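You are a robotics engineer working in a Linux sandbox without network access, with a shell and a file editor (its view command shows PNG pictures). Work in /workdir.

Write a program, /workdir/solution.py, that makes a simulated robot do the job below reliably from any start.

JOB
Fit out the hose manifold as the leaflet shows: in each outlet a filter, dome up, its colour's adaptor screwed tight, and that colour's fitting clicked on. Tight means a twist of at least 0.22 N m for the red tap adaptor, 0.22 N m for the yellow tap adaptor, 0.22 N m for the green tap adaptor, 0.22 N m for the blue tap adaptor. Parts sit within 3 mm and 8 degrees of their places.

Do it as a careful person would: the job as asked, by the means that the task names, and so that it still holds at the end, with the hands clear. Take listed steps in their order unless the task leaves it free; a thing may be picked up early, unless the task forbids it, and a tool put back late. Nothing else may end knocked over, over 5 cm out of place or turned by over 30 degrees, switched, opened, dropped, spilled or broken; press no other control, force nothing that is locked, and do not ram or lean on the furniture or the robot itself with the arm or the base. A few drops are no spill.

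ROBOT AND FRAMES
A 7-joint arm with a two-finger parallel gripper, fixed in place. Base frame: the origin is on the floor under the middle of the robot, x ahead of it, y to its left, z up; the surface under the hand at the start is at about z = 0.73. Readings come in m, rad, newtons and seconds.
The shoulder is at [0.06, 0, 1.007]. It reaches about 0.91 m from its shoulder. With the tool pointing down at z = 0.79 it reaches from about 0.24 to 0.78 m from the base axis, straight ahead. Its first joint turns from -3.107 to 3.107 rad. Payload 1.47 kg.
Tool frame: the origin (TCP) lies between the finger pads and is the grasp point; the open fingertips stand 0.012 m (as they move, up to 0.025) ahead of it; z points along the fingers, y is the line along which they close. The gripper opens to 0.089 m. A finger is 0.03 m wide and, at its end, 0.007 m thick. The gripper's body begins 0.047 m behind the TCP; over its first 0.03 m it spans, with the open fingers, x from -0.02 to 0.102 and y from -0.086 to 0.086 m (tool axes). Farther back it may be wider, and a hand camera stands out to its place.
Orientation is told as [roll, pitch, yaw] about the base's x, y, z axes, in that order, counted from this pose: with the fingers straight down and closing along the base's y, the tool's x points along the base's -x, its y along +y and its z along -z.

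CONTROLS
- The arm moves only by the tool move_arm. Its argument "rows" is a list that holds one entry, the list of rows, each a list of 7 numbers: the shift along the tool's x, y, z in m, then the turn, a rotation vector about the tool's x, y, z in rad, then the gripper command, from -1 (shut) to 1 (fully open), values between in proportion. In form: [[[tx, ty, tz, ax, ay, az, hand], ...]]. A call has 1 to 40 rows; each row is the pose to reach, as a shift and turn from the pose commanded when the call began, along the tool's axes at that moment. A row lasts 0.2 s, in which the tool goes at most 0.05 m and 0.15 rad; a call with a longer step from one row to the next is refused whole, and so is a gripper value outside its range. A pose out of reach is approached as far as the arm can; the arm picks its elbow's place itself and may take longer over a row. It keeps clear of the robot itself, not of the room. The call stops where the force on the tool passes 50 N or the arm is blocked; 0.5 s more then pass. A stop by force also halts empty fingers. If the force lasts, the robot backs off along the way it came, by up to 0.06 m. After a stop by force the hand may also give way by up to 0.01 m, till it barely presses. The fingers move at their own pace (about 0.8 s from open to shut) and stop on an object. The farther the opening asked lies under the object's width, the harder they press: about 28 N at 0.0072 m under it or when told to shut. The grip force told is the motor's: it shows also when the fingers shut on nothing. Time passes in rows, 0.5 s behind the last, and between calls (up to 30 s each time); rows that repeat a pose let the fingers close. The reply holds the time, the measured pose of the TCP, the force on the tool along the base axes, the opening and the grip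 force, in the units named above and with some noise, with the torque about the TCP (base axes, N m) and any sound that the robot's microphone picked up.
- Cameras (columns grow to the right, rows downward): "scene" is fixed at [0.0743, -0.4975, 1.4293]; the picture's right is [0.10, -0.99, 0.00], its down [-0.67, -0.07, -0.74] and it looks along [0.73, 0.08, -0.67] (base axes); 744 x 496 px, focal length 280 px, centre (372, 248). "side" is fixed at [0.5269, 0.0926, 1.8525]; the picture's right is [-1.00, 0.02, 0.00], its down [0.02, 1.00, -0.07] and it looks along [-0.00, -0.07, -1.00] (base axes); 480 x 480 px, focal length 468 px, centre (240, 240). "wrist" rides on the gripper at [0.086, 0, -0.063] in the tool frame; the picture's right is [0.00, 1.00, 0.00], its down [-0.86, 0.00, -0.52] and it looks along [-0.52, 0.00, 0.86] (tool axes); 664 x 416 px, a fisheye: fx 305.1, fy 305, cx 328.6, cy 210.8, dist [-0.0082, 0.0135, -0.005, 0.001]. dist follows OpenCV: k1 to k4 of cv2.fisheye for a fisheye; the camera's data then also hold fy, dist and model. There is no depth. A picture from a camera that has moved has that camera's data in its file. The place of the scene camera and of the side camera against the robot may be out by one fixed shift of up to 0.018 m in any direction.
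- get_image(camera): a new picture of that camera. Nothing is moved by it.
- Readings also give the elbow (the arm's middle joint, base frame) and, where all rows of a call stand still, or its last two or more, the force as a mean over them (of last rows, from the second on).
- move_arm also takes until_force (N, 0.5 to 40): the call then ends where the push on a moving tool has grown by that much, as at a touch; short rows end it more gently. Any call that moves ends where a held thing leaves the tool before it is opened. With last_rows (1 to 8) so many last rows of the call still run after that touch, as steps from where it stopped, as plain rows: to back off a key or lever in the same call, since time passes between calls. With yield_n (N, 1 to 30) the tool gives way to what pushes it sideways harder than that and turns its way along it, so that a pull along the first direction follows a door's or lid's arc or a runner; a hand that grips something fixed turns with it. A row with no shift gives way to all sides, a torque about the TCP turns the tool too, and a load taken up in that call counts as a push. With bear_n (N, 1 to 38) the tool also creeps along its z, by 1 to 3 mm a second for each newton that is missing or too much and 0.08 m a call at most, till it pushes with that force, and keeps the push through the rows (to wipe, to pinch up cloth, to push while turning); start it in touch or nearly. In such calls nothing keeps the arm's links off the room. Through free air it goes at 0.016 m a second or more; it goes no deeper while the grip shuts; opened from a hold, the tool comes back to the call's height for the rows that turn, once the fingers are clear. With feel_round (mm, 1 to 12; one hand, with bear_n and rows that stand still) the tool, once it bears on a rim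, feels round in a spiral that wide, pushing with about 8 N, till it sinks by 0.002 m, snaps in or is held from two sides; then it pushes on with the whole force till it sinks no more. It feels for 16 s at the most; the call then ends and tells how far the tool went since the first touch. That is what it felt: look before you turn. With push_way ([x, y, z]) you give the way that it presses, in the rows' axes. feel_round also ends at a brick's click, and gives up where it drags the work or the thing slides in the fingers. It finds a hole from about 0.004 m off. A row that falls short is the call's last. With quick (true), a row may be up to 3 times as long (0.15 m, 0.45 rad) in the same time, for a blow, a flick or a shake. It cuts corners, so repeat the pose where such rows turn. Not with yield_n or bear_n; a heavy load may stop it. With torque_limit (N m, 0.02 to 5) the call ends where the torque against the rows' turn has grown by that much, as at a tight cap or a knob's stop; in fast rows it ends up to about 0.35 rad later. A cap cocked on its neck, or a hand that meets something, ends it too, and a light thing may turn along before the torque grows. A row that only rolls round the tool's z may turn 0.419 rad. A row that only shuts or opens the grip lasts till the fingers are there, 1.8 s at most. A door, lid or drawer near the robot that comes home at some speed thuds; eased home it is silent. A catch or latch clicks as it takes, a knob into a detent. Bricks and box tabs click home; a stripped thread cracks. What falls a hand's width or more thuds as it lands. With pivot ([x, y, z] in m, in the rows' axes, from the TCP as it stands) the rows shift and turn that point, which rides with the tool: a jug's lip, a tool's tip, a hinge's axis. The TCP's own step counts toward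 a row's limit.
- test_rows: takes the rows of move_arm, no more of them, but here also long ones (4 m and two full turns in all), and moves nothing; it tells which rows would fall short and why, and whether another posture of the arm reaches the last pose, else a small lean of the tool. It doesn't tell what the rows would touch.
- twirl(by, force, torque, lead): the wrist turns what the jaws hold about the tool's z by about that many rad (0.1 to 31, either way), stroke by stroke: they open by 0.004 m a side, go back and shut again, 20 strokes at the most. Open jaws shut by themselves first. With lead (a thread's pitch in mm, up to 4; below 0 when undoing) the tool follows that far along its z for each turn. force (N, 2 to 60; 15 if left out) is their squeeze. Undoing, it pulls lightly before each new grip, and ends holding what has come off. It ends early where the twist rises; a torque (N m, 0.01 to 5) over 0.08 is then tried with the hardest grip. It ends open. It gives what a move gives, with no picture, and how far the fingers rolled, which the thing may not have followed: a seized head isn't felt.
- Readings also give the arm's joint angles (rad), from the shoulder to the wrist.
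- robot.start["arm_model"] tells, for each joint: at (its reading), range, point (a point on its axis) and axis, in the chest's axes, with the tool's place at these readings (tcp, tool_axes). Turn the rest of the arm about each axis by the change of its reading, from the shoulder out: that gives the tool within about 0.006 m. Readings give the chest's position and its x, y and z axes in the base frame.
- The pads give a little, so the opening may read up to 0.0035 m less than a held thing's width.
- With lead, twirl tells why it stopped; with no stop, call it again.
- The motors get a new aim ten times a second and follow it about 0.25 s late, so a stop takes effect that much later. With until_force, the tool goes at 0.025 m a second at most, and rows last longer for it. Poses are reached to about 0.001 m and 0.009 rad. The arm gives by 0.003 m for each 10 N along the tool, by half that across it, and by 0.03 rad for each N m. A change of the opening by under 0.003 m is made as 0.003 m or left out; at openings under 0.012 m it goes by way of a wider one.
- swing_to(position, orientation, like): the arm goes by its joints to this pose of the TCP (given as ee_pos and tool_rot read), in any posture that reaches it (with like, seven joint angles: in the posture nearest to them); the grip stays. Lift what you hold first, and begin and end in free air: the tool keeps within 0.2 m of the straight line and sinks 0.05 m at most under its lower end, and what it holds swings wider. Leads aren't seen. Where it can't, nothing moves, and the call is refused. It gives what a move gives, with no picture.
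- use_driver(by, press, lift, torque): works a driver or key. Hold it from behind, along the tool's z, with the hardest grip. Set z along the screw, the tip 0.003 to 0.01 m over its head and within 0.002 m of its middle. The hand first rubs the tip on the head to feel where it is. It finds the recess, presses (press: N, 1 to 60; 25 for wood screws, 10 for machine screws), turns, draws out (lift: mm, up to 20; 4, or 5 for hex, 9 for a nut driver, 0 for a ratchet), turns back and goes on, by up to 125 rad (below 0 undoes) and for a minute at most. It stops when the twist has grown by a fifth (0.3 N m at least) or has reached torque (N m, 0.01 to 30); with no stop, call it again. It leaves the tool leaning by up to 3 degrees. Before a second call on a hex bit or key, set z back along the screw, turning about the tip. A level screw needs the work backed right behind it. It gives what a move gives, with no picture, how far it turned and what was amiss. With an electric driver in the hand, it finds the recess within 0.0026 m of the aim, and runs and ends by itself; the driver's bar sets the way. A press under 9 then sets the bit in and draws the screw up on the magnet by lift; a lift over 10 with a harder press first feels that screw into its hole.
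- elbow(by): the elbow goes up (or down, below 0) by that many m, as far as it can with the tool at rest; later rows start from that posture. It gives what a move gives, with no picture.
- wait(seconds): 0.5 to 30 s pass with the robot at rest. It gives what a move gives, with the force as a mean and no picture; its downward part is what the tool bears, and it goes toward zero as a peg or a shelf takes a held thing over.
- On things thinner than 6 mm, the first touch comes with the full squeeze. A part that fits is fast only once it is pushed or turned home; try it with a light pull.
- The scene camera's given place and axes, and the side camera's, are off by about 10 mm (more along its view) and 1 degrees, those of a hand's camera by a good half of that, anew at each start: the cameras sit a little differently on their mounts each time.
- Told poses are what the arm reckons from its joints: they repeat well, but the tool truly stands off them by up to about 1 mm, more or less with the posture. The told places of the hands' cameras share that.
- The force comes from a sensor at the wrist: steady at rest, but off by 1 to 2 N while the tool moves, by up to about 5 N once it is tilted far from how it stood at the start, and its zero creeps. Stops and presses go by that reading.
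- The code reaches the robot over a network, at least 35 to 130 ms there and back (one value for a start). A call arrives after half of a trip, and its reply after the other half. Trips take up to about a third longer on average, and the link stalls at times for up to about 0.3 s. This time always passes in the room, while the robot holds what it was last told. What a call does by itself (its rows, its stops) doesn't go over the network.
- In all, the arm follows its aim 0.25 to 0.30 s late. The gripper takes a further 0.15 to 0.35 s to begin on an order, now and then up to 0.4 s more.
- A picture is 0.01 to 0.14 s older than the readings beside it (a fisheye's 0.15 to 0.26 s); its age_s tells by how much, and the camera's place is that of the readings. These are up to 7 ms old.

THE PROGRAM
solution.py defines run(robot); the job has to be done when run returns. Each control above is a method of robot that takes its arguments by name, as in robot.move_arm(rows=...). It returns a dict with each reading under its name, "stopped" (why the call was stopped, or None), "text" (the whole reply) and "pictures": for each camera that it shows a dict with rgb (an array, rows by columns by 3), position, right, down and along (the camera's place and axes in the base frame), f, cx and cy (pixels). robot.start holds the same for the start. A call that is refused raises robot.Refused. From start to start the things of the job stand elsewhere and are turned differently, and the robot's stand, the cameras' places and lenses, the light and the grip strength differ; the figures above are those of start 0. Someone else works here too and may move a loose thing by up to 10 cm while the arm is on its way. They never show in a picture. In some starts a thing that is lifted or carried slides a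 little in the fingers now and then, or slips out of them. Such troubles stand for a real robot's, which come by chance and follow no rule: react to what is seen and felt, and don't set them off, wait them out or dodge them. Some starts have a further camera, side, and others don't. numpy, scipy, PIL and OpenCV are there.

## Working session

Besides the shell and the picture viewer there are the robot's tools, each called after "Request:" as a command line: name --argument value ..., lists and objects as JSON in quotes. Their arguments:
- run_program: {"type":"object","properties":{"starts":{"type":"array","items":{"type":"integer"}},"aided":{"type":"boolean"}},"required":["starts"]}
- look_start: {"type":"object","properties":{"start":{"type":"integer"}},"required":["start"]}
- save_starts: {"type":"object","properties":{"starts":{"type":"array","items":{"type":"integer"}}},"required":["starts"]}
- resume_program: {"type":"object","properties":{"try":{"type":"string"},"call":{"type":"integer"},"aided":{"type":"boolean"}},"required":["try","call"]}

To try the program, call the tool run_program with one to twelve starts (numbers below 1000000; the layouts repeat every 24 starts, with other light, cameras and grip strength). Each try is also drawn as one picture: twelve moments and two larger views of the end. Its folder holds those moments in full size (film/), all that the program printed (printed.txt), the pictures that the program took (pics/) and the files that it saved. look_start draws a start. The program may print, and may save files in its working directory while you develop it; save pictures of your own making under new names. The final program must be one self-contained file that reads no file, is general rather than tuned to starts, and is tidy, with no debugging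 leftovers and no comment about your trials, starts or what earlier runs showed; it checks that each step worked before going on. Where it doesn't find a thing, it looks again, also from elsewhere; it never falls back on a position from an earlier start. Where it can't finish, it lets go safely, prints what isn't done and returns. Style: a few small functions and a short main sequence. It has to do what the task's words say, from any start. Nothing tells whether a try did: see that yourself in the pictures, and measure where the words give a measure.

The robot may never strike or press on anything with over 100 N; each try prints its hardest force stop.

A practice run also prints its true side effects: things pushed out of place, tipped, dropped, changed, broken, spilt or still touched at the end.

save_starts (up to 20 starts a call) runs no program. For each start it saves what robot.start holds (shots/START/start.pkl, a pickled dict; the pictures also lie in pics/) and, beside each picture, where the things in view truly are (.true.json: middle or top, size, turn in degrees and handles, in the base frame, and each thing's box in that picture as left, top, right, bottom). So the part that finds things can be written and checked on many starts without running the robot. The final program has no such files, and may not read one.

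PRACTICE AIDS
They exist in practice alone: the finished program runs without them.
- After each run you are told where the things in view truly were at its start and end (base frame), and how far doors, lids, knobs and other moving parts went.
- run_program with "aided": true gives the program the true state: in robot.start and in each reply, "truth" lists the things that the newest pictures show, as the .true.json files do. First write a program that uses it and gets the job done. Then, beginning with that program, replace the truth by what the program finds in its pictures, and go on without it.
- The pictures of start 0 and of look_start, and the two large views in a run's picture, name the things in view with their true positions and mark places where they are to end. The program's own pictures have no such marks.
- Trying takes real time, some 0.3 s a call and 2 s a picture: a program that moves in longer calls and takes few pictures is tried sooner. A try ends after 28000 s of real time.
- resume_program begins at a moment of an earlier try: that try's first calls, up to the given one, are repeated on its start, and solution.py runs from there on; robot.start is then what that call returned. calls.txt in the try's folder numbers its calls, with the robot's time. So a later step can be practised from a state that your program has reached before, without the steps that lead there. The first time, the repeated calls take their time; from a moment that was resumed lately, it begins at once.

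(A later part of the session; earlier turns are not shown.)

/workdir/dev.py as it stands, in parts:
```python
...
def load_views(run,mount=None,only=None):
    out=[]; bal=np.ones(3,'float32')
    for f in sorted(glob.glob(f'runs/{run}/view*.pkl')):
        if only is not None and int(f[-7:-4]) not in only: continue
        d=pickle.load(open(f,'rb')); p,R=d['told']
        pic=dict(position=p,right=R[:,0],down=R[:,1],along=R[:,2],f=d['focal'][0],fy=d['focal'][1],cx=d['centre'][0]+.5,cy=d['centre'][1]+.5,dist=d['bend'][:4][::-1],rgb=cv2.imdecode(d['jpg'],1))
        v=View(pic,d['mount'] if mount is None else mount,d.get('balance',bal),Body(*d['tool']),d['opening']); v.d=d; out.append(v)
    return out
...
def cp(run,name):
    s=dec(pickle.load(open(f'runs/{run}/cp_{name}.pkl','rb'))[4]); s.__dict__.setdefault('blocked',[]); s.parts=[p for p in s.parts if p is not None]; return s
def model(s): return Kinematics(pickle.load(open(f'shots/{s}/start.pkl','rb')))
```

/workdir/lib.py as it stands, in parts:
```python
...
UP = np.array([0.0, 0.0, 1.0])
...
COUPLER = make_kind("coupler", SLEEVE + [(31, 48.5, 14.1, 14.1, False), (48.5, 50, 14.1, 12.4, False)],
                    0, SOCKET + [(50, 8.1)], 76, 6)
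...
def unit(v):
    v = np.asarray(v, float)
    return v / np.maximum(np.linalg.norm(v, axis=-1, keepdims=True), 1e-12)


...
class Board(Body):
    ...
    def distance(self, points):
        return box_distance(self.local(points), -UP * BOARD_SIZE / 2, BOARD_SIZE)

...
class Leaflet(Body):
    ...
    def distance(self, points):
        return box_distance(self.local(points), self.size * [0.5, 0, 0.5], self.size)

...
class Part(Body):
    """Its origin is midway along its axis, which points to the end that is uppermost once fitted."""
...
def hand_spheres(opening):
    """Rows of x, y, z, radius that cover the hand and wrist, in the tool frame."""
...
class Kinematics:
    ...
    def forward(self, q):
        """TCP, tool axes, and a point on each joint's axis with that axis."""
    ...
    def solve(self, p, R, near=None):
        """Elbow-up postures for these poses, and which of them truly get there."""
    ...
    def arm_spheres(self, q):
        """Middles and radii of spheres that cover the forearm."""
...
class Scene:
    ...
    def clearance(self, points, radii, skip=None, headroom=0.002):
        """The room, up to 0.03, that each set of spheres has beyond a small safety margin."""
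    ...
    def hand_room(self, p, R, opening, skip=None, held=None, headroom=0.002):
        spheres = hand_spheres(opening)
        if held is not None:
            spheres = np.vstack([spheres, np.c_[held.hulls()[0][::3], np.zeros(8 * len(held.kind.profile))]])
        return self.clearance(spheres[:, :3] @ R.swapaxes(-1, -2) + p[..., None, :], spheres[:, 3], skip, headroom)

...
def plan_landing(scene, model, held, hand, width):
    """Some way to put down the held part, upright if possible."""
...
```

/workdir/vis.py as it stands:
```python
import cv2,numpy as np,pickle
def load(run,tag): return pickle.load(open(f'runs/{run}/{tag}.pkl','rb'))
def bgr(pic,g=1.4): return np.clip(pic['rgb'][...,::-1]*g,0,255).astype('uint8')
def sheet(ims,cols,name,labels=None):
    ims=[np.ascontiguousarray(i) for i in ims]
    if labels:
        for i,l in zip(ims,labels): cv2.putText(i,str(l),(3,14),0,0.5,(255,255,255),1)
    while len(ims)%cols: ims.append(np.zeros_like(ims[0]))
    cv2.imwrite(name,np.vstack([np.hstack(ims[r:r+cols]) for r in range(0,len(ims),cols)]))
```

Request:
run_program --starts '[25,26,29,31,33,34,39,16,17,18,19,23]'

```text
start 25: the program ran to its end; ended at 1845 s after 871 calls; force stops 0; side effects: none; picture: runs/028_start25/film.png
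truly, at the start (base frame, m): hose manifold middle [0.503, 0.014, 0.771], turned 116.0 degrees; filter washer middle [0.813, 0.313, 0.737], turned 167.0 degrees; filter washer middle [0.548, -0.193, 0.749], turned 26.0 degrees; filter washer middle [0.767, -0.122, 0.749], turned -55.0 degrees; filter washer middle [0.72, 0.116, 0.749], turned -170.0 degrees; red tap adaptor middle [0.637, -0.277, 0.76], turned -102.0 degrees; red hose coupler middle [0.662, 0.199, 0.758], turned -96.0 degrees; yellow tap adaptor middle [0.555, 0.263, 0.76], turned -93.0 degrees; yellow drip reducer middle [0.781, -0.308, 0.758], turned 118.0 degrees; green tap adaptor middle [0.572, -0.256, 0.76], turned -93.0 degrees; green end stop middle [0.636, 0.356, 0.758], turned 14.0 degrees; blue tap adaptor middle [0.717, 0.013, 0.76], turned 157.0 degrees; blue hose coupler middle [0.714, -0.198, 0.758], turned 123.0 degrees
truly, at the end (base frame, m): hose manifold middle [0.541, 0.017, 0.771], turned 102.0 degrees; filter washer middle [0.534, 0.052, 0.795], turned 172.0 degrees; filter washer middle [0.519, 0.121, 0.795], turned 48.0 degrees; filter washer middle [0.548, -0.016, 0.795], turned -44.0 degrees; filter washer middle [0.563, -0.084, 0.795], turned -167.0 degrees; red tap adaptor middle [0.563, -0.084, 0.814], turned -98.0 degrees; red hose coupler middle [0.563, -0.084, 0.842], turned 113.0 degrees; yellow tap adaptor middle [0.548, -0.016, 0.814], turned 108.0 degrees; yellow drip reducer middle [0.548, -0.016, 0.843], turned 101.0 degrees; green tap adaptor middle [0.533, 0.053, 0.814], turned -93.0 degrees; green end stop middle [0.533, 0.053, 0.833], turned -2.0 degrees; blue tap adaptor middle [0.518, 0.121, 0.814], turned 89.0 degrees; blue hose coupler middle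 [0.518, 0.121, 0.842], turned -97.0 degrees; hose manifold board middle [0.638, 0.035, 0.736], turned -90.0 degrees
red outlet, filter: the fingers stopped at 0.0077 instead of 0.0142
All four outlets are fitted out.

start 26: the program ran to its end; ended at 1848 s after 868 calls; force stops 0; side effects: none; picture: runs/028_start26/film.png
truly, at the start (base frame, m): hose manifold middle [0.47, 0.038, 0.771], turned -8.0 degrees; filter washer middle [0.778, 0.314, 0.749], turned -73.0 degrees; filter washer middle [0.654, 0.395, 0.749], turned -3.0 degrees; filter washer middle [0.743, -0.149, 0.749], turned -52.0 degrees; filter washer middle [0.673, 0.204, 0.749], turned -12.0 degrees; red tap adaptor middle [0.61, -0.067, 0.76], turned 157.0 degrees; red hose coupler middle [0.594, 0.376, 0.758], turned 101.0 degrees; yellow tap adaptor middle [0.542, 0.243, 0.76], turned -152.0 degrees; yellow drip reducer middle [0.595, -0.217, 0.758], turned 178.0 degrees; green tap adaptor middle [0.748, -0.224, 0.76], turned 125.0 degrees; green end stop middle [0.583, 0.32, 0.758], turned 77.0 degrees; blue tap adaptor middle [0.709, 0.089, 0.76], turned 112.0 degrees; blue hose coupler middle [0.723, -0.065, 0.758], turned 148.0 degrees
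truly, at the end (base frame, m): hose manifold middle [0.528, 0.016, 0.771], turned 58.0 degrees; filter washer middle [0.585, 0.106, 0.795], turned -112.0 degrees; filter washer middle [0.548, 0.047, 0.795], turned -66.0 degrees; filter washer middle [0.51, -0.013, 0.795], turned -72.0 degrees; filter washer middle [0.473, -0.071, 0.795], turned -65.0 degrees; red tap adaptor middle [0.473, -0.071, 0.814], turned 26.0 degrees; red hose coupler middle [0.473, -0.071, 0.842], turned 86.0 degrees; yellow tap adaptor middle [0.511, -0.012, 0.814], turned -22.0 degrees; yellow drip reducer middle [0.511, -0.012, 0.843], turned -113.0 degrees; green tap adaptor middle [0.548, 0.047, 0.814], turned 171.0 degrees; green end stop middle [0.548, 0.047, 0.833], turned 16.0 degrees; blue tap adaptor middle [0.585, 0.107, 0.814], turned -171.0 degrees; blue hose coupler middle [0.585, 0.107, 0.842], turned -120.0 degrees; hose manifold board middle [0.615, 0.065, 0.736], turned -94.0 degrees
yellow outlet, adaptor: a move was stopped: the held thing left the tool; the commanded pose is now the measured one
red outlet, coupler: a move was stopped: stopped in row 7: the held thing left the tool; the commanded pose is now the measured one
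All four outlets are fitted out.

start 29: the program ran to its end; ended at 1947 s after 837 calls; force stops 0; side effects: none; picture: runs/028_start29/film.png
truly, at the start (base frame, m): hose manifold middle [0.468, -0.016, 0.77], turned -33.0 degrees; filter washer middle [0.727, 0.11, 0.749], turned -159.0 degrees; filter washer middle [0.685, -0.302, 0.749], turned -32.0 degrees; filter washer middle [0.726, 0.191, 0.749], turned -77.0 degrees; filter washer middle [0.74, 0.056, 0.749], turned 179.0 degrees; red tap adaptor middle [0.541, -0.223, 0.76], turned 174.0 degrees; red hose coupler middle [0.684, 0.336, 0.758], turned -140.0 degrees; yellow tap adaptor middle [0.622, 0.272, 0.76], turned 163.0 degrees; yellow drip reducer middle [0.726, -0.388, 0.758], turned -1.0 degrees; green tap adaptor middle [0.678, -0.005, 0.76], turned -160.0 degrees; green end stop middle [0.568, 0.247, 0.758], turned -66.0 degrees; blue tap adaptor middle [0.734, -0.06, 0.76], turned 92.0 degrees; blue hose coupler middle [0.596, -0.301, 0.758], turned -156.0 degrees; hose manifold board middle [0.638, -0.015, 0.736], turned -90.0 degrees
truly, at the end (base frame, m): hose manifold middle [0.546, 0.002, 0.771], turned -69.0 degrees; filter washer middle [0.509, 0.098, 0.795], turned -147.0 degrees; filter washer middle [0.559, -0.033, 0.795], turned -169.0 degrees; filter washer middle [0.585, -0.097, 0.795], turned 108.0 degrees; filter washer middle [0.534, 0.032, 0.795], turned 48.0 degrees; red tap adaptor middle [0.509, 0.098, 0.814], turned 174.0 degrees; red hose coupler middle [0.509, 0.098, 0.842], turned 117.0 degrees; yellow tap adaptor middle [0.534, 0.033, 0.814], turned 17.0 degrees; yellow drip reducer middle [0.534, 0.033, 0.843], turned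 -104.0 degrees; green tap adaptor middle [0.56, -0.032, 0.814], turned -77.0 degrees; green end stop middle [0.56, -0.032, 0.833], turned 117.0 degrees; blue tap adaptor middle [0.585, -0.097, 0.814], turned 57.0 degrees; blue hose coupler middle [0.585, -0.097, 0.842], turned -58.0 degrees; hose manifold board middle [0.638, -0.015, 0.736], turned -90.0 degrees
All four outlets are fitted out.

start 31: the program ran to its end; ended at 1832 s after 839 calls; force stops 0; side effects: none; picture: runs/028_start31/film.png
truly, at the start (base frame, m): hose manifold middle [0.522, 0.262, 0.771], turned -105.0 degrees; filter washer middle [0.74, 0.141, 0.749], turned 47.0 degrees; filter washer middle [0.665, 0.402, 0.749], turned 61.0 degrees; filter washer middle [0.569, -0.168, 0.749], turned 101.0 degrees; filter washer middle [0.504, 0.035, 0.749], turned 151.0 degrees; red tap adaptor middle [0.705, -0.064, 0.76], turned -118.0 degrees; red hose coupler middle [0.721, 0.462, 0.758], turned 117.0 degrees; yellow tap adaptor middle [0.614, 0.06, 0.76], turned 78.0 degrees; yellow drip reducer middle [0.558, 0.04, 0.758], turned -141.0 degrees; green tap adaptor middle [0.7, -0.192, 0.76], turned 101.0 degrees; green end stop middle [0.658, 0.257, 0.758], turned 114.0 degrees; blue tap adaptor middle [0.729, 0.196, 0.76], turned 114.0 degrees; blue hose coupler middle [0.501, -0.076, 0.758], turned -177.0 degrees
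truly, at the end (base frame, m): hose manifold middle [0.524, 0.262, 0.771], turned -105.0 degrees; filter washer middle [0.515, 0.227, 0.795], turned -161.0 degrees; filter washer middle [0.497, 0.159, 0.795], turned -138.0 degrees; filter washer middle [0.533, 0.294, 0.795], turned -76.0 degrees; filter washer middle [0.551, 0.362, 0.795], turned -49.0 degrees; red tap adaptor middle [0.551, 0.362, 0.814], turned -115.0 degrees; red hose coupler middle [0.551, 0.362, 0.842], turned 83.0 degrees; yellow tap adaptor middle [0.533, 0.294, 0.814], turned -169.0 degrees; yellow drip reducer middle [0.533, 0.294, 0.843], turned -88.0 degrees; green tap adaptor middle [0.514, 0.226, 0.814], turned -110.0 degrees; green end stop middle [0.514, 0.226, 0.833], turned -102.0 degrees; blue tap adaptor middle [0.496, 0.159, 0.814], turned 72.0 degrees; blue hose coupler middle [0.496, 0.159, 0.842], turned -121.0 degrees; hose manifold board middle [0.614, 0.12, 0.736], turned -93.0 degrees
blue outlet, coupler: the blue coupler is not at its place
All four outlets are fitted out.

start 33: the program ran to its end; ended at 1721 s after 778 calls; force stops 0; side effects: none; picture: runs/028_start33/film.png
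truly, at the start (base frame, m): hose manifold middle [0.477, -0.01, 0.771], turned 62.0 degrees; filter washer middle [0.684, 0.049, 0.749], turned -76.0 degrees; filter washer middle [0.602, -0.253, 0.749], turned -96.0 degrees; filter washer middle [0.65, -0.053, 0.749], turned 92.0 degrees; filter washer middle [0.59, -0.421, 0.749], turned 26.0 degrees; red tap adaptor middle [0.549, -0.264, 0.76], turned 103.0 degrees; red hose coupler middle [0.76, 0.293, 0.758], turned 129.0 degrees; yellow tap adaptor middle [0.756, 0.196, 0.76], turned -165.0 degrees; yellow drip reducer middle [0.735, -0.396, 0.758], turned -94.0 degrees; green tap adaptor middle [0.722, -0.011, 0.76], turned 149.0 degrees; green end stop middle [0.701, 0.103, 0.758], turned -81.0 degrees; blue tap adaptor middle [0.701, -0.131, 0.76], turned -100.0 degrees; blue hose coupler middle [0.707, -0.227, 0.758], turned -74.0 degrees; hose manifold board middle [0.604, -0.073, 0.736], turned -93.0 degrees
truly, at the end (base frame, m): hose manifold middle [0.513, -0.012, 0.771], turned 70.0 degrees; filter washer middle [0.526, 0.024, 0.795], turned -99.0 degrees; filter washer middle [0.502, -0.042, 0.795], turned -98.0 degrees; filter washer middle [0.478, -0.108, 0.795], turned 79.0 degrees; filter washer middle [0.549, 0.088, 0.795], turned 38.0 degrees; red tap adaptor middle [0.477, -0.108, 0.814], turned 126.0 degrees; red hose coupler middle [0.477, -0.108, 0.842], turned 90.0 degrees; yellow tap adaptor middle [0.501, -0.043, 0.814], turned 60.0 degrees; yellow drip reducer middle [0.501, -0.043, 0.843], turned 52.0 degrees; green tap adaptor middle [0.525, 0.023, 0.814], turned -131.0 degrees; green end stop middle [0.525, 0.023, 0.833], turned -110.0 degrees; blue tap adaptor middle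 [0.55, 0.089, 0.814], turned -132.0 degrees; blue hose coupler middle [0.55, 0.089, 0.842], turned 36.0 degrees; hose manifold board middle [0.604, -0.073, 0.736], turned -93.0 degrees
All four outlets are fitted out.

start 34: the program ran to its end; ended at 2169 s after 1037 calls; force stops 0; side effects: none; picture: runs/028_start34/film.png
truly, at the start (base frame, m): hose manifold middle [0.558, 0.032, 0.771], turned -92.0 degrees; filter washer middle [0.642, 0.381, 0.749], turned 157.0 degrees; filter washer middle [0.477, 0.117, 0.749], turned -106.0 degrees; filter washer middle [0.559, 0.236, 0.749], turned 65.0 degrees; filter washer middle [0.603, -0.287, 0.749], turned 124.0 degrees; red tap adaptor middle [0.654, -0.036, 0.76], turned -108.0 degrees; red hose coupler middle [0.714, 0.32, 0.758], turned 149.0 degrees; yellow tap adaptor middle [0.644, 0.287, 0.76], turned 113.0 degrees; yellow drip reducer middle [0.778, -0.342, 0.758], turned 147.0 degrees; green tap adaptor middle [0.767, 0.147, 0.76], turned 132.0 degrees; green end stop middle [0.665, 0.151, 0.758], turned 108.0 degrees; blue tap adaptor middle [0.655, 0.024, 0.76], turned -130.0 degrees; blue hose coupler middle [0.645, -0.119, 0.758], turned -68.0 degrees
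truly, at the end (base frame, m): hose manifold middle [0.558, 0.032, 0.771], turned -92.0 degrees; filter washer middle [0.557, -0.005, 0.795], turned 122.0 degrees; filter washer middle [0.562, 0.135, 0.795], turned 55.0 degrees; filter washer middle [0.555, -0.075, 0.795], turned 41.0 degrees; filter washer middle [0.56, 0.065, 0.795], turned 144.0 degrees; red tap adaptor middle [0.562, 0.135, 0.814], turned 77.0 degrees; red hose coupler middle [0.562, 0.135, 0.842], turned 17.0 degrees; yellow tap adaptor middle [0.559, 0.065, 0.814], turned 89.0 degrees; yellow drip reducer middle [0.559, 0.065, 0.843], turned -112.0 degrees; green tap adaptor middle [0.557, -0.005, 0.814], turned -125.0 degrees; green end stop middle [0.557, -0.005, 0.833], turned 94.0 degrees; blue tap adaptor middle [0.555, -0.075, 0.814], turned -37.0 degrees; blue hose coupler middle [0.661, -0.102, 0.758], turned -165.0 degrees; hose manifold board middle [0.628, 0.028, 0.736], turned -92.0 degrees; hose manifold leaflet middle [0.927, 0.032, 0.863], turned -91.0 degrees
yellow outlet, filter: the fingers stopped at 0.0088 instead of 0.0142
blue outlet, adaptor: a move was stopped: stopped in row 4: the held thing left the tool; the commanded pose is now the measured one
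red outlet, coupler: a move was stopped: the held thing left the tool; the commanded pose is now the measured one
blue outlet, coupler: no free way there
blue outlet, coupler: no free way there
blue outlet, coupler: no free way there
blue outlet, coupler: no free way there
blue outlet, coupler: no free way there
blue outlet, coupler: no free way there
blue outlet, coupler: no free way there
blue outlet, coupler: no free way there
blue outlet, coupler: no free way there
blue outlet, coupler: no free way there
Stopped, as it was tried ten times. Not done: coupler (blue outlet)

start 39: the program ran to its end; ended at 1823 s after 833 calls; force stops 0; side effects: none; picture: runs/028_start39/film.png
truly, at the start (base frame, m): hose manifold middle [0.556, 0.053, 0.771], turned -89.0 degrees; filter washer middle [0.715, -0.113, 0.749], turned 132.0 degrees; filter washer middle [0.661, 0.243, 0.749], turned -174.0 degrees; filter washer middle [0.767, -0.044, 0.749], turned 92.0 degrees; filter washer middle [0.467, 0.08, 0.749], turned -35.0 degrees; red tap adaptor middle [0.733, 0.045, 0.76], turned 144.0 degrees; red hose coupler middle [0.723, 0.211, 0.758], turned 99.0 degrees; yellow tap adaptor middle [0.647, 0.343, 0.76], turned -146.0 degrees; yellow drip reducer middle [0.552, -0.194, 0.758], turned -103.0 degrees; green tap adaptor middle [0.741, -0.294, 0.76], turned -177.0 degrees; green end stop middle [0.567, 0.375, 0.758], turned 39.0 degrees; blue tap adaptor middle [0.752, 0.369, 0.76], turned 125.0 degrees; blue hose coupler middle [0.569, -0.25, 0.758], turned -2.0 degrees; hose manifold board middle [0.626, 0.051, 0.736], turned -89.0 degrees
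truly, at the end (base frame, m): hose manifold middle [0.555, 0.053, 0.771], turned -90.0 degrees; filter washer middle [0.556, 0.016, 0.795], turned 145.0 degrees; filter washer middle [0.556, 0.086, 0.795], turned 168.0 degrees; filter washer middle [0.557, -0.054, 0.795], turned 155.0 degrees; filter washer middle [0.555, 0.156, 0.795], turned 135.0 degrees; red tap adaptor middle [0.555, 0.156, 0.814], turned 57.0 degrees; red hose coupler middle [0.555, 0.156, 0.842], turned 71.0 degrees; yellow tap adaptor middle [0.555, 0.086, 0.814], turned 78.0 degrees; yellow drip reducer middle [0.555, 0.086, 0.843], turned 146.0 degrees; green tap adaptor middle [0.556, 0.016, 0.814], turned -113.0 degrees; green end stop middle [0.556, 0.016, 0.833], turned 7.0 degrees; blue tap adaptor middle [0.556, -0.054, 0.814], turned -156.0 degrees; blue hose coupler middle [0.556, -0.054, 0.842], turned 71.0 degrees; hose manifold board middle [0.626, 0.051, 0.736], turned -89.0 degrees
yellow outlet, reducer: the yellow reducer has moved
All four outlets are fitted out.

start 16: the program ran to its end; ended at 1723 s after 780 calls; force stops 0; side effects: none; picture: runs/028_start16/film.png
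truly, at the start (base frame, m): hose manifold middle [0.546, 0.037, 0.771], turned -93.0 degrees; filter washer middle [0.464, 0.035, 0.749], turned 116.0 degrees; filter washer middle [0.625, 0.051, 0.749], turned 61.0 degrees; filter washer middle [0.621, -0.082, 0.749], turned 25.0 degrees; filter washer middle [0.696, 0.14, 0.749], turned -115.0 degrees; red tap adaptor middle [0.749, -0.325, 0.76], turned -102.0 degrees; red hose coupler middle [0.658, 0.342, 0.758], turned -121.0 degrees; yellow tap adaptor middle [0.578, 0.259, 0.76], turned -121.0 degrees; yellow drip reducer middle [0.69, -0.08, 0.758], turned -138.0 degrees; green tap adaptor middle [0.686, -0.323, 0.76], turned 168.0 degrees; green end stop middle [0.777, 0.382, 0.758], turned 103.0 degrees; blue tap adaptor middle [0.57, 0.331, 0.76], turned -123.0 degrees; blue hose coupler middle [0.503, -0.166, 0.758], turned -57.0 degrees; hose manifold board middle [0.616, 0.031, 0.736], turned -93.0 degrees
truly, at the end (base frame, m): hose manifold middle [0.545, 0.038, 0.771], turned -93.0 degrees; filter washer middle [0.55, 0.141, 0.795], turned -72.0 degrees; filter washer middle [0.544, 0.001, 0.795], turned 53.0 degrees; filter washer middle [0.547, 0.071, 0.795], turned 31.0 degrees; filter washer middle [0.54, -0.069, 0.795], turned -127.0 degrees; red tap adaptor middle [0.55, 0.141, 0.814], turned 65.0 degrees; red hose coupler middle [0.55, 0.141, 0.842], turned -81.0 degrees; yellow tap adaptor middle [0.547, 0.071, 0.814], turned 72.0 degrees; yellow drip reducer middle [0.547, 0.071, 0.843], turned -101.0 degrees; green tap adaptor middle [0.543, 0.001, 0.814], turned 65.0 degrees; green end stop middle [0.543, 0.001, 0.833], turned 81.0 degrees; blue tap adaptor middle [0.539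, -0.069, 0.814], turned -120.0 degrees; blue hose coupler middle [0.539, -0.069, 0.842], turned 39.0 degrees; hose manifold board middle [0.616, 0.031, 0.736], turned -93.0 degrees
blue outlet, coupler: the blue coupler has shifted in the fingers
blue outlet, coupler: the blue coupler has moved
All four outlets are fitted out.

start 17: the program ran to its end; ended at 1718 s after 776 calls; force stops 0; side effects: none; picture: runs/028_start17/film.png
truly, at the start (base frame, m): hose manifold middle [0.469, 0.081, 0.771], turned 90.0 degrees; filter washer middle [0.549, -0.107, 0.749], turned -149.0 degrees; filter washer middle [0.747, -0.05, 0.749], turned -98.0 degrees; filter washer middle [0.672, -0.276, 0.749], turned -17.0 degrees; filter washer middle [0.696, 0.084, 0.749], turned 61.0 degrees; red tap adaptor middle [0.558, -0.172, 0.76], turned -146.0 degrees; red hose coupler middle [0.543, 0.267, 0.758], turned -141.0 degrees; yellow tap adaptor middle [0.661, 0.445, 0.76], turned 174.0 degrees; yellow drip reducer middle [0.793, -0.262, 0.758], turned 108.0 degrees; green tap adaptor middle [0.761, -0.19, 0.76], turned 157.0 degrees; green end stop middle [0.613, 0.212, 0.758], turned 171.0 degrees; blue tap adaptor middle [0.681, 0.234, 0.76], turned 96.0 degrees; blue hose coupler middle [0.59, -0.26, 0.758], turned 96.0 degrees; hose manifold board middle [0.599, 0.048, 0.736], turned -85.0 degrees
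truly, at the end (base frame, m): hose manifold middle [0.468, 0.081, 0.771], turned 90.0 degrees; filter washer middle [0.468, -0.021, 0.795], turned -139.0 degrees; filter washer middle [0.468, 0.118, 0.795], turned -79.0 degrees; filter washer middle [0.468, 0.048, 0.795], turned 10.0 degrees; filter washer middle [0.467, 0.188, 0.795], turned 43.0 degrees; red tap adaptor middle [0.468, -0.022, 0.814], turned -117.0 degrees; red hose coupler middle [0.468, -0.022, 0.842], turned 102.0 degrees; yellow tap adaptor middle [0.468, 0.048, 0.814], turned 77.0 degrees; yellow drip reducer middle [0.468, 0.048, 0.843], turned -91.0 degrees; green tap adaptor middle [0.468, 0.118, 0.814], turned -106.0 degrees; green end stop middle [0.468, 0.118, 0.833], turned 153.0 degrees; blue tap adaptor middle [0.467, 0.188, 0.814], turned -126.0 degrees; blue hose coupler middle [0.467, 0.188, 0.842], turned -121.0 degrees; hose manifold board middle [0.599, 0.048, 0.736], turned -85.0 degrees
All four outlets are fitted out.

start 18: the program ran to its end; ended at 1961 s after 899 calls; force stops 0; side effects: none; picture: runs/028_start18/film.png
truly, at the start (base frame, m): hose manifold middle [0.498, 0.005, 0.771], turned -114.0 degrees; filter washer middle [0.578, 0.292, 0.749], turned 104.0 degrees; filter washer middle [0.757, 0.063, 0.749], turned 100.0 degrees; filter washer middle [0.593, -0.214, 0.749], turned 72.0 degrees; filter washer middle [0.751, 0.175, 0.749], turned -66.0 degrees; red tap adaptor middle [0.742, -0.081, 0.76], turned 178.0 degrees; red hose coupler middle [0.733, 0.4, 0.758], turned -53.0 degrees; yellow tap adaptor middle [0.663, 0.311, 0.76], turned -66.0 degrees; yellow drip reducer middle [0.64, -0.081, 0.758], turned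 165.0 degrees; green tap adaptor middle [0.663, -0.238, 0.76], turned 163.0 degrees; green end stop middle [0.725, 0.279, 0.758], turned 166.0 degrees; blue tap adaptor middle [0.522, 0.238, 0.76], turned -30.0 degrees; blue hose coupler middle [0.697, -0.332, 0.758], turned 81.0 degrees
truly, at the end (base frame, m): hose manifold middle [0.516, 0.005, 0.771], turned -102.0 degrees; filter washer middle [0.523, 0.038, 0.795], turned -113.0 degrees; filter washer middle [0.495, -0.1, 0.795], turned 67.0 degrees; filter washer middle [0.538, 0.105, 0.795], turned -91.0 degrees; filter washer middle [0.509, -0.032, 0.795], turned -119.0 degrees; red tap adaptor middle [0.537, 0.106, 0.814], turned -128.0 degrees; red hose coupler middle [0.537, 0.106, 0.842], turned -77.0 degrees; yellow tap adaptor middle [0.523, 0.037, 0.814], turned -95.0 degrees; yellow drip reducer middle [0.523, 0.037, 0.843], turned 85.0 degrees; green tap adaptor middle [0.509, -0.031, 0.814], turned -117.0 degrees; green end stop middle [0.509, -0.031, 0.833], turned 147.0 degrees; blue tap adaptor middle [0.494, -0.1, 0.814], turned 79.0 degrees; blue hose coupler middle [0.494, -0.1, 0.842], turned -118.0 degrees; hose manifold board middle [0.623, 0.05, 0.736], turned -90.0 degrees
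green outlet, filter: a move was stopped: the held thing left the tool; the commanded pose is now the measured one
blue outlet, filter: a move was stopped: the held thing left the tool; the commanded pose is now the measured one
All four outlets are fitted out.

start 19: the program ran to its end; ended at 1849 s after 819 calls; force stops 0; side effects: none; picture: runs/028_start19/film.png
truly, at the start (base frame, m): hose manifold middle [0.466, 0.094, 0.771], turned 173.0 degrees; filter washer middle [0.67, 0.407, 0.749], turned -161.0 degrees; filter washer middle [0.695, -0.229, 0.749], turned 152.0 degrees; filter washer middle [0.727, -0.277, 0.749], turned 29.0 degrees; filter washer middle [0.655, -0.018, 0.749], turned 66.0 degrees; red tap adaptor middle [0.465, -0.083, 0.76], turned -125.0 degrees; red hose coupler middle [0.747, 0.295, 0.758], turned 72.0 degrees; yellow tap adaptor middle [0.527, 0.243, 0.76], turned -157.0 degrees; yellow drip reducer middle [0.699, -0.333, 0.758], turned 153.0 degrees; green tap adaptor middle [0.711, 0.092, 0.76], turned 172.0 degrees; green end stop middle [0.584, 0.369, 0.758], turned -128.0 degrees; blue tap adaptor middle [0.708, 0.031, 0.76], turned -164.0 degrees; blue hose coupler middle [0.731, -0.161, 0.758], turned 41.0 degrees; hose manifold board middle [0.612, 0.02, 0.736], turned -89.0 degrees
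truly, at the end (base frame, m): hose manifold middle [0.559, 0.11, 0.771], turned -134.0 degrees; filter washer middle [0.485, 0.033, 0.795], turned -71.0 degrees; filter washer middle [0.581, 0.134, 0.795], turned -56.0 degrees; filter washer middle [0.534, 0.083, 0.795], turned 156.0 degrees; filter washer middle [0.631, 0.184, 0.795], turned -156.0 degrees; red tap adaptor middle [0.631, 0.185, 0.814], turned 46.0 degrees; red hose coupler middle [0.631, 0.185, 0.842], turned -136.0 degrees; yellow tap adaptor middle [0.582, 0.134, 0.814], turned -42.0 degrees; yellow drip reducer middle [0.582, 0.134, 0.843], turned 71.0 degrees; green tap adaptor middle [0.534, 0.084, 0.814], turned 35.0 degrees; green end stop middle [0.534, 0.084, 0.833], turned -25.0 degrees; blue tap adaptor middle [0.485, 0.033, 0.814], turned 3.0 degrees; blue hose coupler middle [0.485, 0.033, 0.842], turned 16.0 degrees; hose manifold board middle [0.612, 0.02, 0.736], turned -89.0 degrees
All four outlets are fitted out.

start 23: the program ran to its end; ended at 1583 s after 695 calls; force stops 0; side effects: none; picture: runs/028_start23/film.png
truly, at the start (base frame, m): hose manifold middle [0.479, 0.071, 0.771], turned -162.0 degrees; filter washer middle [0.692, 0.146, 0.749], turned 179.0 degrees; filter washer middle [0.752, 0.11, 0.749], turned 83.0 degrees; filter washer middle [0.537, 0.202, 0.749], turned 80.0 degrees; filter washer middle [0.515, -0.227, 0.749], turned -81.0 degrees; red tap adaptor middle [0.672, -0.263, 0.76], turned 109.0 degrees; red hose coupler middle [0.663, 0.273, 0.758], turned 179.0 degrees; yellow tap adaptor middle [0.729, 0.062, 0.76], turned 176.0 degrees; yellow drip reducer middle [0.73, -0.386, 0.758], turned -114.0 degrees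; green tap adaptor middle [0.707, -0.102, 0.76], turned 173.0 degrees; green end stop middle [0.758, -0.024, 0.758], turned 66.0 degrees; blue tap adaptor middle [0.602, 0.267, 0.76], turned -146.0 degrees; blue hose coupler middle [0.569, -0.268, 0.758], turned 67.0 degrees; hose manifold board middle [0.622, -0.015, 0.736], turned -91.0 degrees
truly, at the end (base frame, m): hose manifold middle [0.548, 0.049, 0.771], turned -121.0 degrees; filter washer middle [0.53, 0.017, 0.795], turned -27.0 degrees; filter washer middle [0.494, -0.044, 0.795], turned -154.0 degrees; filter washer middle [0.566, 0.077, 0.795], turned -154.0 degrees; filter washer middle [0.601, 0.137, 0.795], turned 93.0 degrees; red tap adaptor middle [0.6, 0.137, 0.814], turned -153.0 degrees; red hose coupler middle [0.6, 0.137, 0.842], turned -35.0 degrees; yellow tap adaptor middle [0.565, 0.077, 0.814], turned 23.0 degrees; yellow drip reducer middle [0.565, 0.077, 0.843], turned 93.0 degrees; green tap adaptor middle [0.529, 0.017, 0.814], turned 39.0 degrees; green end stop middle [0.529, 0.017, 0.833], turned -98.0 degrees; blue tap adaptor middle [0.494, -0.043, 0.814], turned -68.0 degrees; blue hose coupler middle [0.494, -0.043, 0.842], turned 42.0 degrees; hose manifold board middle [0.622, -0.015, 0.736], turned -91.0 degrees
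All four outlets are fitted out.
```

```bash
cd /workdir; sed -n '/CHECKPOINT 11/,$p' runs/028_start34/log.txt | cut -c1-220
```

```text
CHECKPOINT 11 call 968
969 swing_to   t 2036.3 [ 0.6061 -0.1404  0.8475] w 0.0888 F [-0.6 -0.9  0.6] g 0.1  
972 swing_to   t 2040.7 [ 0.616  -0.0859  0.8473] w 0.0888 F [-1.5 -0.1 -0.7] g 0.0  
inspect blue coupler 0.87 [ 0.646  -0.1197  0.7573] [-0.8013 -0.5961 -0.0503] 184
relay blue coupler [ 0.646  -0.1197  0.7573] [-0.8013 -0.5961 -0.0503] tool z [ 0.0404  0.03   -0.9987] -> [ 0.6686 -0.0929  0.7577] [-0.5   -0.866  0.   ] [ 0.  0. -1.]
975 swing_to   t 2048.1 [ 0.6554 -0.1129  0.8317] w 0.0888 F [ 0.2 -0.7  0. ] g 0.1  
976 move_arm 2  t 2050.3 [ 0.655  -0.1131  0.8315] w 0.0439 F [-0.1 -0.4  0.3] g 0.0  
pick blue coupler [ 0.1678 -0.0352  0.    ] 0.75 0.91 186
979 move_arm 1  t 2052.6 [ 0.6548 -0.1127  0.8104] w 0.0439 F [ 0.1 -0.6 -0.3] g 0.1  
980 move_arm 9 {'until_force': 6} t 2055.0 [ 0.6557 -0.1127  0.7709] w 0.0439 F [-0.1 -0.7  0.1] g 0.1  
981 move_arm 2  t 2056.6 [ 0.6557 -0.1127  0.7711] w 0.032 F [-0.2 -0.7  0.4] g 28.0  
982 move_arm 5  t 2058.2 [ 0.6544 -0.1127  0.8312] w 0.032 F [ 0.2 -0.5 -0.3] g 27.9  
983 swing_to   t 2060.2 [ 0.6755 -0.082   0.8295] w 0.032 F [ 0.1 -0.4 -0.4] g 27.6  
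held blue coupler [0.0126 0.     0.0132] [ 1.     -0.     -0.0006] | 1.55 [ 0.0012 -0.1995  0.0395] 0.00 | 1.57 [ 0.4611 -0.2219 -0.4236] 0.00 187
986 move_arm 1  t 2065.8 [ 0.6746 -0.0826  0.83  ] w 0.0316 F [ 0.2 -0.3 -0.7] g 27.5  
987 move_arm 11 {'until_force': 5} t 2068.7 [ 0.6745 -0.0824  0.7777] w 0.0316 F [ 0.2 -0.3 -0.5] g 28.0  
988 move_arm 14 {'until_force': 3} t 2071.6 [ 0.6752 -0.0824  0.7705] w 0.0316 F [ 0.4 -0.2  0.3] g 27.1 stopped in row 12: the force on the tool changed by as much  
put -0.0004073582467932768
989 move_arm 2  t 2073.2 [ 0.6752 -0.0824  0.7705] w 0.0532 F [ 0.1  0.1 -0.2] g 0.1  
990 move_arm 5  t 2074.8 [ 0.6743 -0.0824  0.8306] w 0.0532 F [-0.1 -0.6 -0.4] g 0.1  
991 move_arm 2  t 2076.5 [ 0.6744 -0.0823  0.8306] w 0.0888 F [ 0.1 -0.5  0. ] g 0.1  
992 swing_to   t 2080.6 [ 0.631  -0.1165  0.847 ] w 0.0888 F [-0.4 -0.8  0.4] g 0.0  
995 swing_to   t 2084.9 [ 0.6377 -0.0618  0.8474] w 0.0888 F [-1.1 -0.2 -0.6] g 0.1  
inspect blue coupler 0.88 [ 0.6642 -0.0924  0.7573] [-0.4919 -0.8693 -0.0477] 188
relay blue coupler [ 0.6642 -0.0924  0.7573] [-0.4919 -0.8693 -0.0477] tool z [ 0.2292  0.405  -0.8851] -> [ 0.6686 -0.0129  0.767 ] [ 0. -0.  1.] [-0.     -0.9063 -0.4226]
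998 swing_to   t 2091.1 [ 0.6139 -0.0592  0.9084] w 0.0888 F [-1.3  0.3 -0.6] g 0.1  
999 swing_to   t 2093.5 [ 0.6327 -0.1022  0.893 ] w 0.0888 F [ 0.5 -0.9  1. ] g 0.1  
1000 swing_to   t 2094.5 [ 0.6568 -0.1061  0.8335] w 0.0888 F [ 0.4 -0.8  0.6] g 0.1  
1001 move_arm 2  t 2096.2 [ 0.6566 -0.1062  0.833 ] w 0.0449 F [ 0.5 -1.   0.5] g 0.0  
pick blue coupler [0.7574 0.6266 0.    ] 0.76 0.9 190
1004 move_arm 1  t 2099.1 [ 0.6597 -0.1018  0.8147] w 0.0449 F [ 0.3 -0.8  0.9] g 0.1  
1005 move_arm 9 {'until_force': 6} t 2101.6 [ 0.6629 -0.0962  0.7748] w 0.0449 F [ 0.5 -0.8  0.6] g 0.1  
1006 move_arm 2  t 2103.2 [ 0.6629 -0.0964  0.7749] w 0.032 F [ 0.2 -1.   0.9] g 27.6  
1007 move_arm 5  t 2105.6 [ 0.6585 -0.1056  0.8336] w 0.032 F [ 0.4 -0.7  0.6] g 27.9  
TROUBLE no free way there
1008 move_arm 12 {'until_force': 10} t 2108.8 [ 0.6586 -0.1051  0.8921] w 0.032 F [ 0.5 -0.6  1.1] g 27.8  
held blue coupler [0.0037 0.     0.0179] [ 0.9051 -0.     -0.4253] | 1.43 [-0.1705 -0.0294 -0.3211] 0.00 | 1.46 [ 0.1511 -0.0452 -0.635 ] 0.01 191
TROUBLE no free way there
1011 move_arm 1 {'until_force': 10} t 2114.6 [ 0.6587 -0.1052  0.8919] w 0.032 F [ 0.4 -0.9  1. ] g 28.2  
held blue coupler [ 0.0035 -0.      0.0176] [ 0.9048  0.0002 -0.4258] | 1.43 [ 0.0289 -0.015   0.0538] 0.00 | 1.44 [ 0.3496 -0.0161 -0.2203] 0.01 192
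TROUBLE no free way there
1014 move_arm 1 {'until_force': 10} t 2119.8 [ 0.6587 -0.1052  0.8919] w 0.032 F [ 0.4 -0.7  1. ] g 27.6  
held blue coupler [ 0.0036 -0.      0.0176] [ 0.9046  0.0009 -0.4262] | 1.42 [ 0.0033 -0.0008  0.0055] 0.00 | 1.44 [ 0.3349 -0.0231 -0.2972] 0.01 193
TROUBLE no free way there
1017 move_arm 1 {'until_force': 10} t 2125.4 [ 0.6587 -0.1052  0.8919] w 0.032 F [ 0.7 -0.9  0.9] g 28.1  
held blue coupler [ 0.0036 -0.      0.0176] [ 0.9044  0.0002 -0.4268] | 1.41 [ 0.0032 -0.0141  0.0053] 0.00 | 1.44 [ 0.343  -0.0319 -0.3061] 0.01 194
TROUBLE no free way there
1020 move_arm 1 {'until_force': 10} t 2131.2 [ 0.6587 -0.1052  0.8919] w 0.032 F [ 0.6 -0.6  1. ] g 27.9  
held blue coupler [ 0.0036 -0.0001  0.0176] [ 0.9042  0.0005 -0.4272] | 1.45 [-0.0038  0.0094 -0.0079] 0.00 | 1.45 [ 0.3376 -0.001  -0.2953] 0.01 195
TROUBLE no free way there
1023 move_arm 1 {'until_force': 10} t 2136.9 [ 0.6587 -0.1052  0.8918] w 0.032 F [ 0.5 -0.7  1. ] g 28.2  
held blue coupler [ 0.0036 -0.      0.0176] [ 0.904  -0.0001 -0.4276] | 1.43 [ 0.0012 -0.0012  0.0014] 0.00 | 1.43 [ 0.3432 -0.0124 -0.2875] 0.01 196
TROUBLE no free way there
1026 move_arm 1 {'until_force': 10} t 2142.0 [ 0.6587 -0.1052  0.8919] w 0.032 F [ 0.6 -0.7  1.1] g 27.8  
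held blue coupler [ 0.0036 -0.0001  0.0176] [ 0.9038 -0.0005 -0.4279] | 1.41 [ 0.0048 -0.0024  0.0084] 0.00 | 1.41 [ 0.309  -0.0123 -0.271 ] 0.01 197
TROUBLE no free way there
1029 move_arm 1 {'until_force': 10} t 2146.4 [ 0.6587 -0.1052  0.8919] w 0.032 F [ 0.8 -0.6  0.9] g 28.4  
held blue coupler [ 0.0036 -0.0001  0.0176] [ 0.9036  0.0001 -0.4283] | 1.43 [-0.0161 -0.0096 -0.0311] 0.00 | 1.44 [ 0.2995 -0.0198 -0.297 ] 0.01 198
TROUBLE no free way there
1032 move_arm 1 {'until_force': 10} t 2151.5 [ 0.6587 -0.1052  0.8919] w 0.032 F [ 0.5 -0.7  1.2] g 27.9  
held blue coupler [ 0.0036 -0.0001  0.0176] [ 0.9035  0.0002 -0.4287] | 1.42 [0.0087 0.001  0.0155] 0.00 | 1.43 [ 0.34   -0.0116 -0.2745] 0.01 199
TROUBLE no free way there
1035 move_arm 40 {'until_force': 3} t 2161.9 [ 0.659  -0.1052  0.7751] w 0.032 F [ 0.5 -1.1  0.7] g 27.6 stopped in row 25: the force on the tool changed by as much  
1036 move_arm 2  t 2163.6 [ 0.659  -0.1051  0.7751] w 0.0468 F [ 0.3 -1.   0.5] g 0.0  
1037 move_arm 5 {'until_force': 15} t 2169.0 [ 0.6587 -0.1045  0.8949] w 0.0468 F [ 0.3 -0.9  0.9] g 0.1  
```

```bash
cd /workdir; grep -B14 -A12 "TROUBLE the fingers stopped" runs/028_start25/log.txt | cut -c1-200; echo; grep -B14 -A12 "TROUBLE the fingers stopped" runs/028_start34/log.txt | cut -c1-200
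```

```text
57 move_arm 5  t 106.1 [0.542  0.0161 0.8506] w 0.0567 F [ 0.3 -0.1 -0.4] g 0.0  
58 move_arm 2  t 107.8 [0.5422 0.0161 0.8506] w 0.0889 F [ 0.1  0.1 -0.3] g 0.0  
59 swing_to   t 110.2 [0.5093 0.0177 0.9453] w 0.0889 F [-0.1 -0.2 -0.2] g 0.0  
62 swing_to   t 113.9 [0.5453 0.027  0.9473] w 0.0889 F [-0.1 -0.2  0.1] g 0.2  
65 swing_to   t 119.4 [0.5452 0.0105 0.9476] w 0.0889 F [-0.2  0.  -0.1] g 0.1  
68 swing_to   t 125.2 [ 0.5073 -0.2083  0.8396] w 0.0889 F [-0.3 -0.6 -0.1] g 0.1  
71 swing_to   t 130.1 [ 0.5254 -0.1558  0.8393] w 0.0889 F [-0.3 -0.4 -0.2] g 0.0  
inspect filter 0.95 [ 0.5485 -0.1935  0.7494] [-0.  0.  1.] 20
74 swing_to   t 139.1 [ 0.5481 -0.194   0.8327] w 0.0889 F [ 0.  -0.2 -0.2] g 0.1  
75 move_arm 2  t 141.0 [ 0.5481 -0.1939  0.8327] w 0.0336 F [ 0.1 -0.2  0.1] g 0.0  
pick filter [-0.1633  0.4133  0.    ] 0.84 0.62 22
78 move_arm 1  t 143.9 [ 0.5482 -0.1929  0.8128] w 0.0336 F [ 0.  -0.1 -0.1] g 0.1  
79 move_arm 9 {'until_force': 6} t 146.3 [ 0.5487 -0.1923  0.773 ] w 0.0336 F [ 0.5  0.  -0.2] g 0.0  
80 move_arm 2  t 148.7 [ 0.5479 -0.1931  0.7729] w 0.0077 F [ 0.2  0.  -0.4] g 0.0  
TROUBLE the fingers stopped at 0.0077 instead of 0.0142
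81 move_arm 2  t 150.2 [ 0.5479 -0.1931  0.7729] w 0.0196 F [0.4 0.  0. ] g 0.0  
82 move_arm 24 {'until_force': 10} t 155.6 [ 0.5473 -0.1932  0.8922] w 0.0196 F [ 0.2  0.  -0.4] g 0.0  
83 move_arm 2  t 157.4 [ 0.5479 -0.193   0.8924] w 0.0886 F [0.2 0.  0. ] g 0.0  
84 swing_to   t 159.2 [0.5093 0.0178 0.945 ] w 0.0886 F [ 0.1 -0.5 -0.5] g 0.0  
87 swing_to   t 162.8 [0.5452 0.0268 0.9477] w 0.0886 F [ 0.  -0.2  0.3] g 0.1  
90 swing_to   t 168.2 [0.5457 0.0102 0.9478] w 0.0886 F [ 0.1  0.  -0.4] g 0.0  
93 swing_to   t 174.2 [ 0.5063 -0.2079  0.8395] w 0.0886 F [ 0.  -0.5 -0.3] g 0.1  
96 swing_to   t 179.0 [ 0.5244 -0.1555  0.8397] w 0.0886 F [-0.2 -0.1 -0.8] g 0.0  
nothing filter [ 0.5485 -0.1935  0.7494] 0.11 26
99 swing_to   t 186.0 [ 0.513  -0.1521  0.8697] w 0.0886 F [-0.1 -1.  -0.7] g 0.1  
100 swing_to   t 188.9 [0.6783 0.0816 0.8686] w 0.0886 F [-0.1 -0.6 -0.4] g 0.1  
101 swing_to   t 190.0 [0.6912 0.0822 0.8393] w 0.0886 F [-0.1 -0.5 -0.3] g 0.1  

65 move_arm 2  t 115.4 [0.5612 0.1341 0.8851] w 0.0888 F [ 0.2  0.  -0.1] g 0.1  
66 swing_to   t 120.0 [0.5393 0.1346 0.8932] w 0.0888 F [-0.7 -0.5 -0.1] g 0.0  
69 swing_to   t 125.2 [0.5771 0.1179 0.8932] w 0.0888 F [ 0.9 -0.2  1. ] g 0.1  
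seat filter [0.507  0.5661 0.0103] [-0.0018 -0.0022  1.    ] 0.71 18
CHECKPOINT 1 call 71
72 swing_to   t 131.3 [0.5154 0.2476 0.8393] w 0.0888 F [-1.4 -0.4  0. ] g 0.1  
75 swing_to   t 134.6 [0.5566 0.2349 0.85  ] w 0.0888 F [-0.2 -0.6 -0.3] g 0.1  
inspect filter 0.9 [0.5592 0.2356 0.7494] [0. 0. 1.] 20
78 swing_to   t 140.5 [0.559  0.2352 0.8324] w 0.0888 F [-0.3 -0.6  0.4] g 0.2  
79 move_arm 2  t 142.4 [0.559  0.2354 0.8325] w 0.0345 F [-0.1 -0.4  0.2] g 0.0  
pick filter [-0.2701 -0.1024 -0.    ] 0.84 0.69 22
82 move_arm 1  t 144.6 [0.5591 0.2354 0.8128] w 0.0345 F [ 0.1 -0.3  0.4] g 0.0  
83 move_arm 9 {'until_force': 6} t 147.0 [0.5593 0.2353 0.7728] w 0.0345 F [-0.2 -0.1  0.2] g 0.1  
84 move_arm 2  t 148.6 [0.5591 0.2352 0.7727] w 0.0088 F [-0.3  0.1  0.1] g 0.0  
TROUBLE the fingers stopped at 0.0088 instead of 0.0142
85 move_arm 2  t 150.0 [0.5591 0.2352 0.7727] w 0.0208 F [-0.4 -0.3  0.2] g 0.1  
86 move_arm 24 {'until_force': 10} t 155.5 [0.5589 0.2354 0.8919] w 0.0208 F [-0.2 -0.4 -0.1] g 0.1  
87 move_arm 2  t 157.3 [0.559  0.2353 0.8918] w 0.0884 F [-0.2 -0.6 -0.1] g 0.1  
88 swing_to   t 159.1 [0.527  0.0279 0.9454] w 0.0884 F [-0.9 -0.4  0.3] g 0.1  
91 swing_to   t 162.8 [0.5619 0.0382 0.9482] w 0.0884 F [ 0.2 -0.9  0.9] g 0.0  
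94 swing_to   t 168.2 [0.5628 0.0212 0.9482] w 0.0884 F [-0.8  0.4 -0.1] g 0.1  
97 swing_to   t 171.9 [0.516  0.2476 0.8391] w 0.0884 F [-1.3 -0.4 -0.1] g 0.0  
100 swing_to   t 175.2 [0.5565 0.2343 0.8501] w 0.0884 F [-0.1 -0.6  0.1] g 0.3  
nothing filter [0.5592 0.2356 0.7494] 0.08 26
103 swing_to   t 182.4 [ 0.5602 -0.297   0.8399] w 0.0884 F [-1.  -0.1  0.2] g 0.2  
106 swing_to   t 186.6 [ 0.5841 -0.2465  0.8392] w 0.0884 F [-1.3  0.2 -0.6] g 0.1  
inspect filter 0.94 [ 0.6035 -0.2871  0.7494] [-0. -0.  1.] 28
```

```bash
cd /workdir; cat > t18.py <<'EOF'
from dev import *
run='028_start34'
sc=cp(run,'11'); M=model(10)
v=load_views(run,only=[191])[0]; q0=v.d['q']
print([(str(p),p.p) for p in sc.parts]); sc.parts=[]
held=Part(COUPLER,'blue',[0.0037,0,0.0179],[0.9051,0,-0.4253])
tool=v.tool
L=plan_landing(sc,M,held,tool,0.032); print(L.part.p,L.R[:,2],L.q,q0)
goal=L.q
for height in (0, 0.03, 0.06, 0.1, 0.15, 0.22):
    stops = np.array([q0, goal])
    if height:
        p, R = M.forward(stops)[:2]
        raised,ok = M.solve(p + height * (UP - 0.4 * unit(p * [1, 1, 0])), R, near=stops)
        stops = np.vstack([stops[0], raised, stops[1]])
    q = np.vstack([np.linspace(a, b, 40) for a, b in zip(stops, stops[1:])])
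    P,R=M.forward(q)[:2]
    r1 = sc.hand_room(P,R, 0.032, held=held, headroom=0.04)
    r2 = sc.clearance(*M.arm_spheres(q))
    k=np.minimum(r1,r2).argmin()
    print(height, ok if height else '', 'hand',r1.min().round(3),r1.argmin(),'arm',r2.min().round(3),r2.argmin(),'ends',r1[[0,-1]],r2[[0,-1]],P[k],R[k][:,2], 'leaflet', sc.leaflet.distance(hand_spheres(0.032)[:,:3]@R[k].T+P[k]).min())
print(sc.leaflet.p, sc.leaflet.size, sc.manifold.p)
EOF
python t18.py
```

```text
[('blue coupler', array([ 0.6456, -0.1199,  0.757 ]))]
[ 0.6686 -0.0129  0.767 ] [-0.     -0.9051 -0.4253] [ 0.4285  0.9695 -0.1144  1.2663 -0.9327  1.5157  2.2799] [-0.344  0.475  0.028  1.693  0.579  0.958  1.428]
0  hand -0.031 24 arm 0.03 0 ends [0.03   0.0147] [0.03 0.03] [ 0.6195 -0.0341  0.7934] [-0.2909 -0.3959 -0.871 ] leaflet 0.16615792511405392
0.03 [ True  True] hand -0.008 65 arm 0.03 0 ends [0.03   0.0147] [0.03 0.03] [ 0.6087 -0.0347  0.8235] [-0.2842 -0.4453 -0.8491] leaflet 0.18787624825742744
0.06 [ True  True] hand 0.0 60 arm 0.03 0 ends [0.03   0.0147] [0.03 0.03] [ 0.5936 -0.0397  0.8571] [-0.2814 -0.2343 -0.9305] leaflet 0.21687074042884663
0.1 [ True  True] hand 0.009 111 arm 0.03 0 ends [0.03   0.0147] [0.03 0.03] [0.6621 0.0055 0.8527] [-0.0013 -0.9049 -0.4257] leaflet 0.15934000155715694
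0.15 [ True  True] hand 0.01 114 arm 0.03 0 ends [0.03   0.0147] [0.03 0.03] [0.6634 0.0058 0.8519] [-0.0014 -0.9049 -0.4257] leaflet 0.1578162736381286
0.22 [ True  True] hand 0.011 116 arm 0.03 0 ends [0.03   0.0147] [0.03 0.03] [0.6651 0.0063 0.8499] [-0.001  -0.9051 -0.4253] leaflet 0.15551738091203998
[0.8341 0.0346 0.73  ] [0.15  0.423 0.3  ] [0.5585 0.03   0.7418]
```

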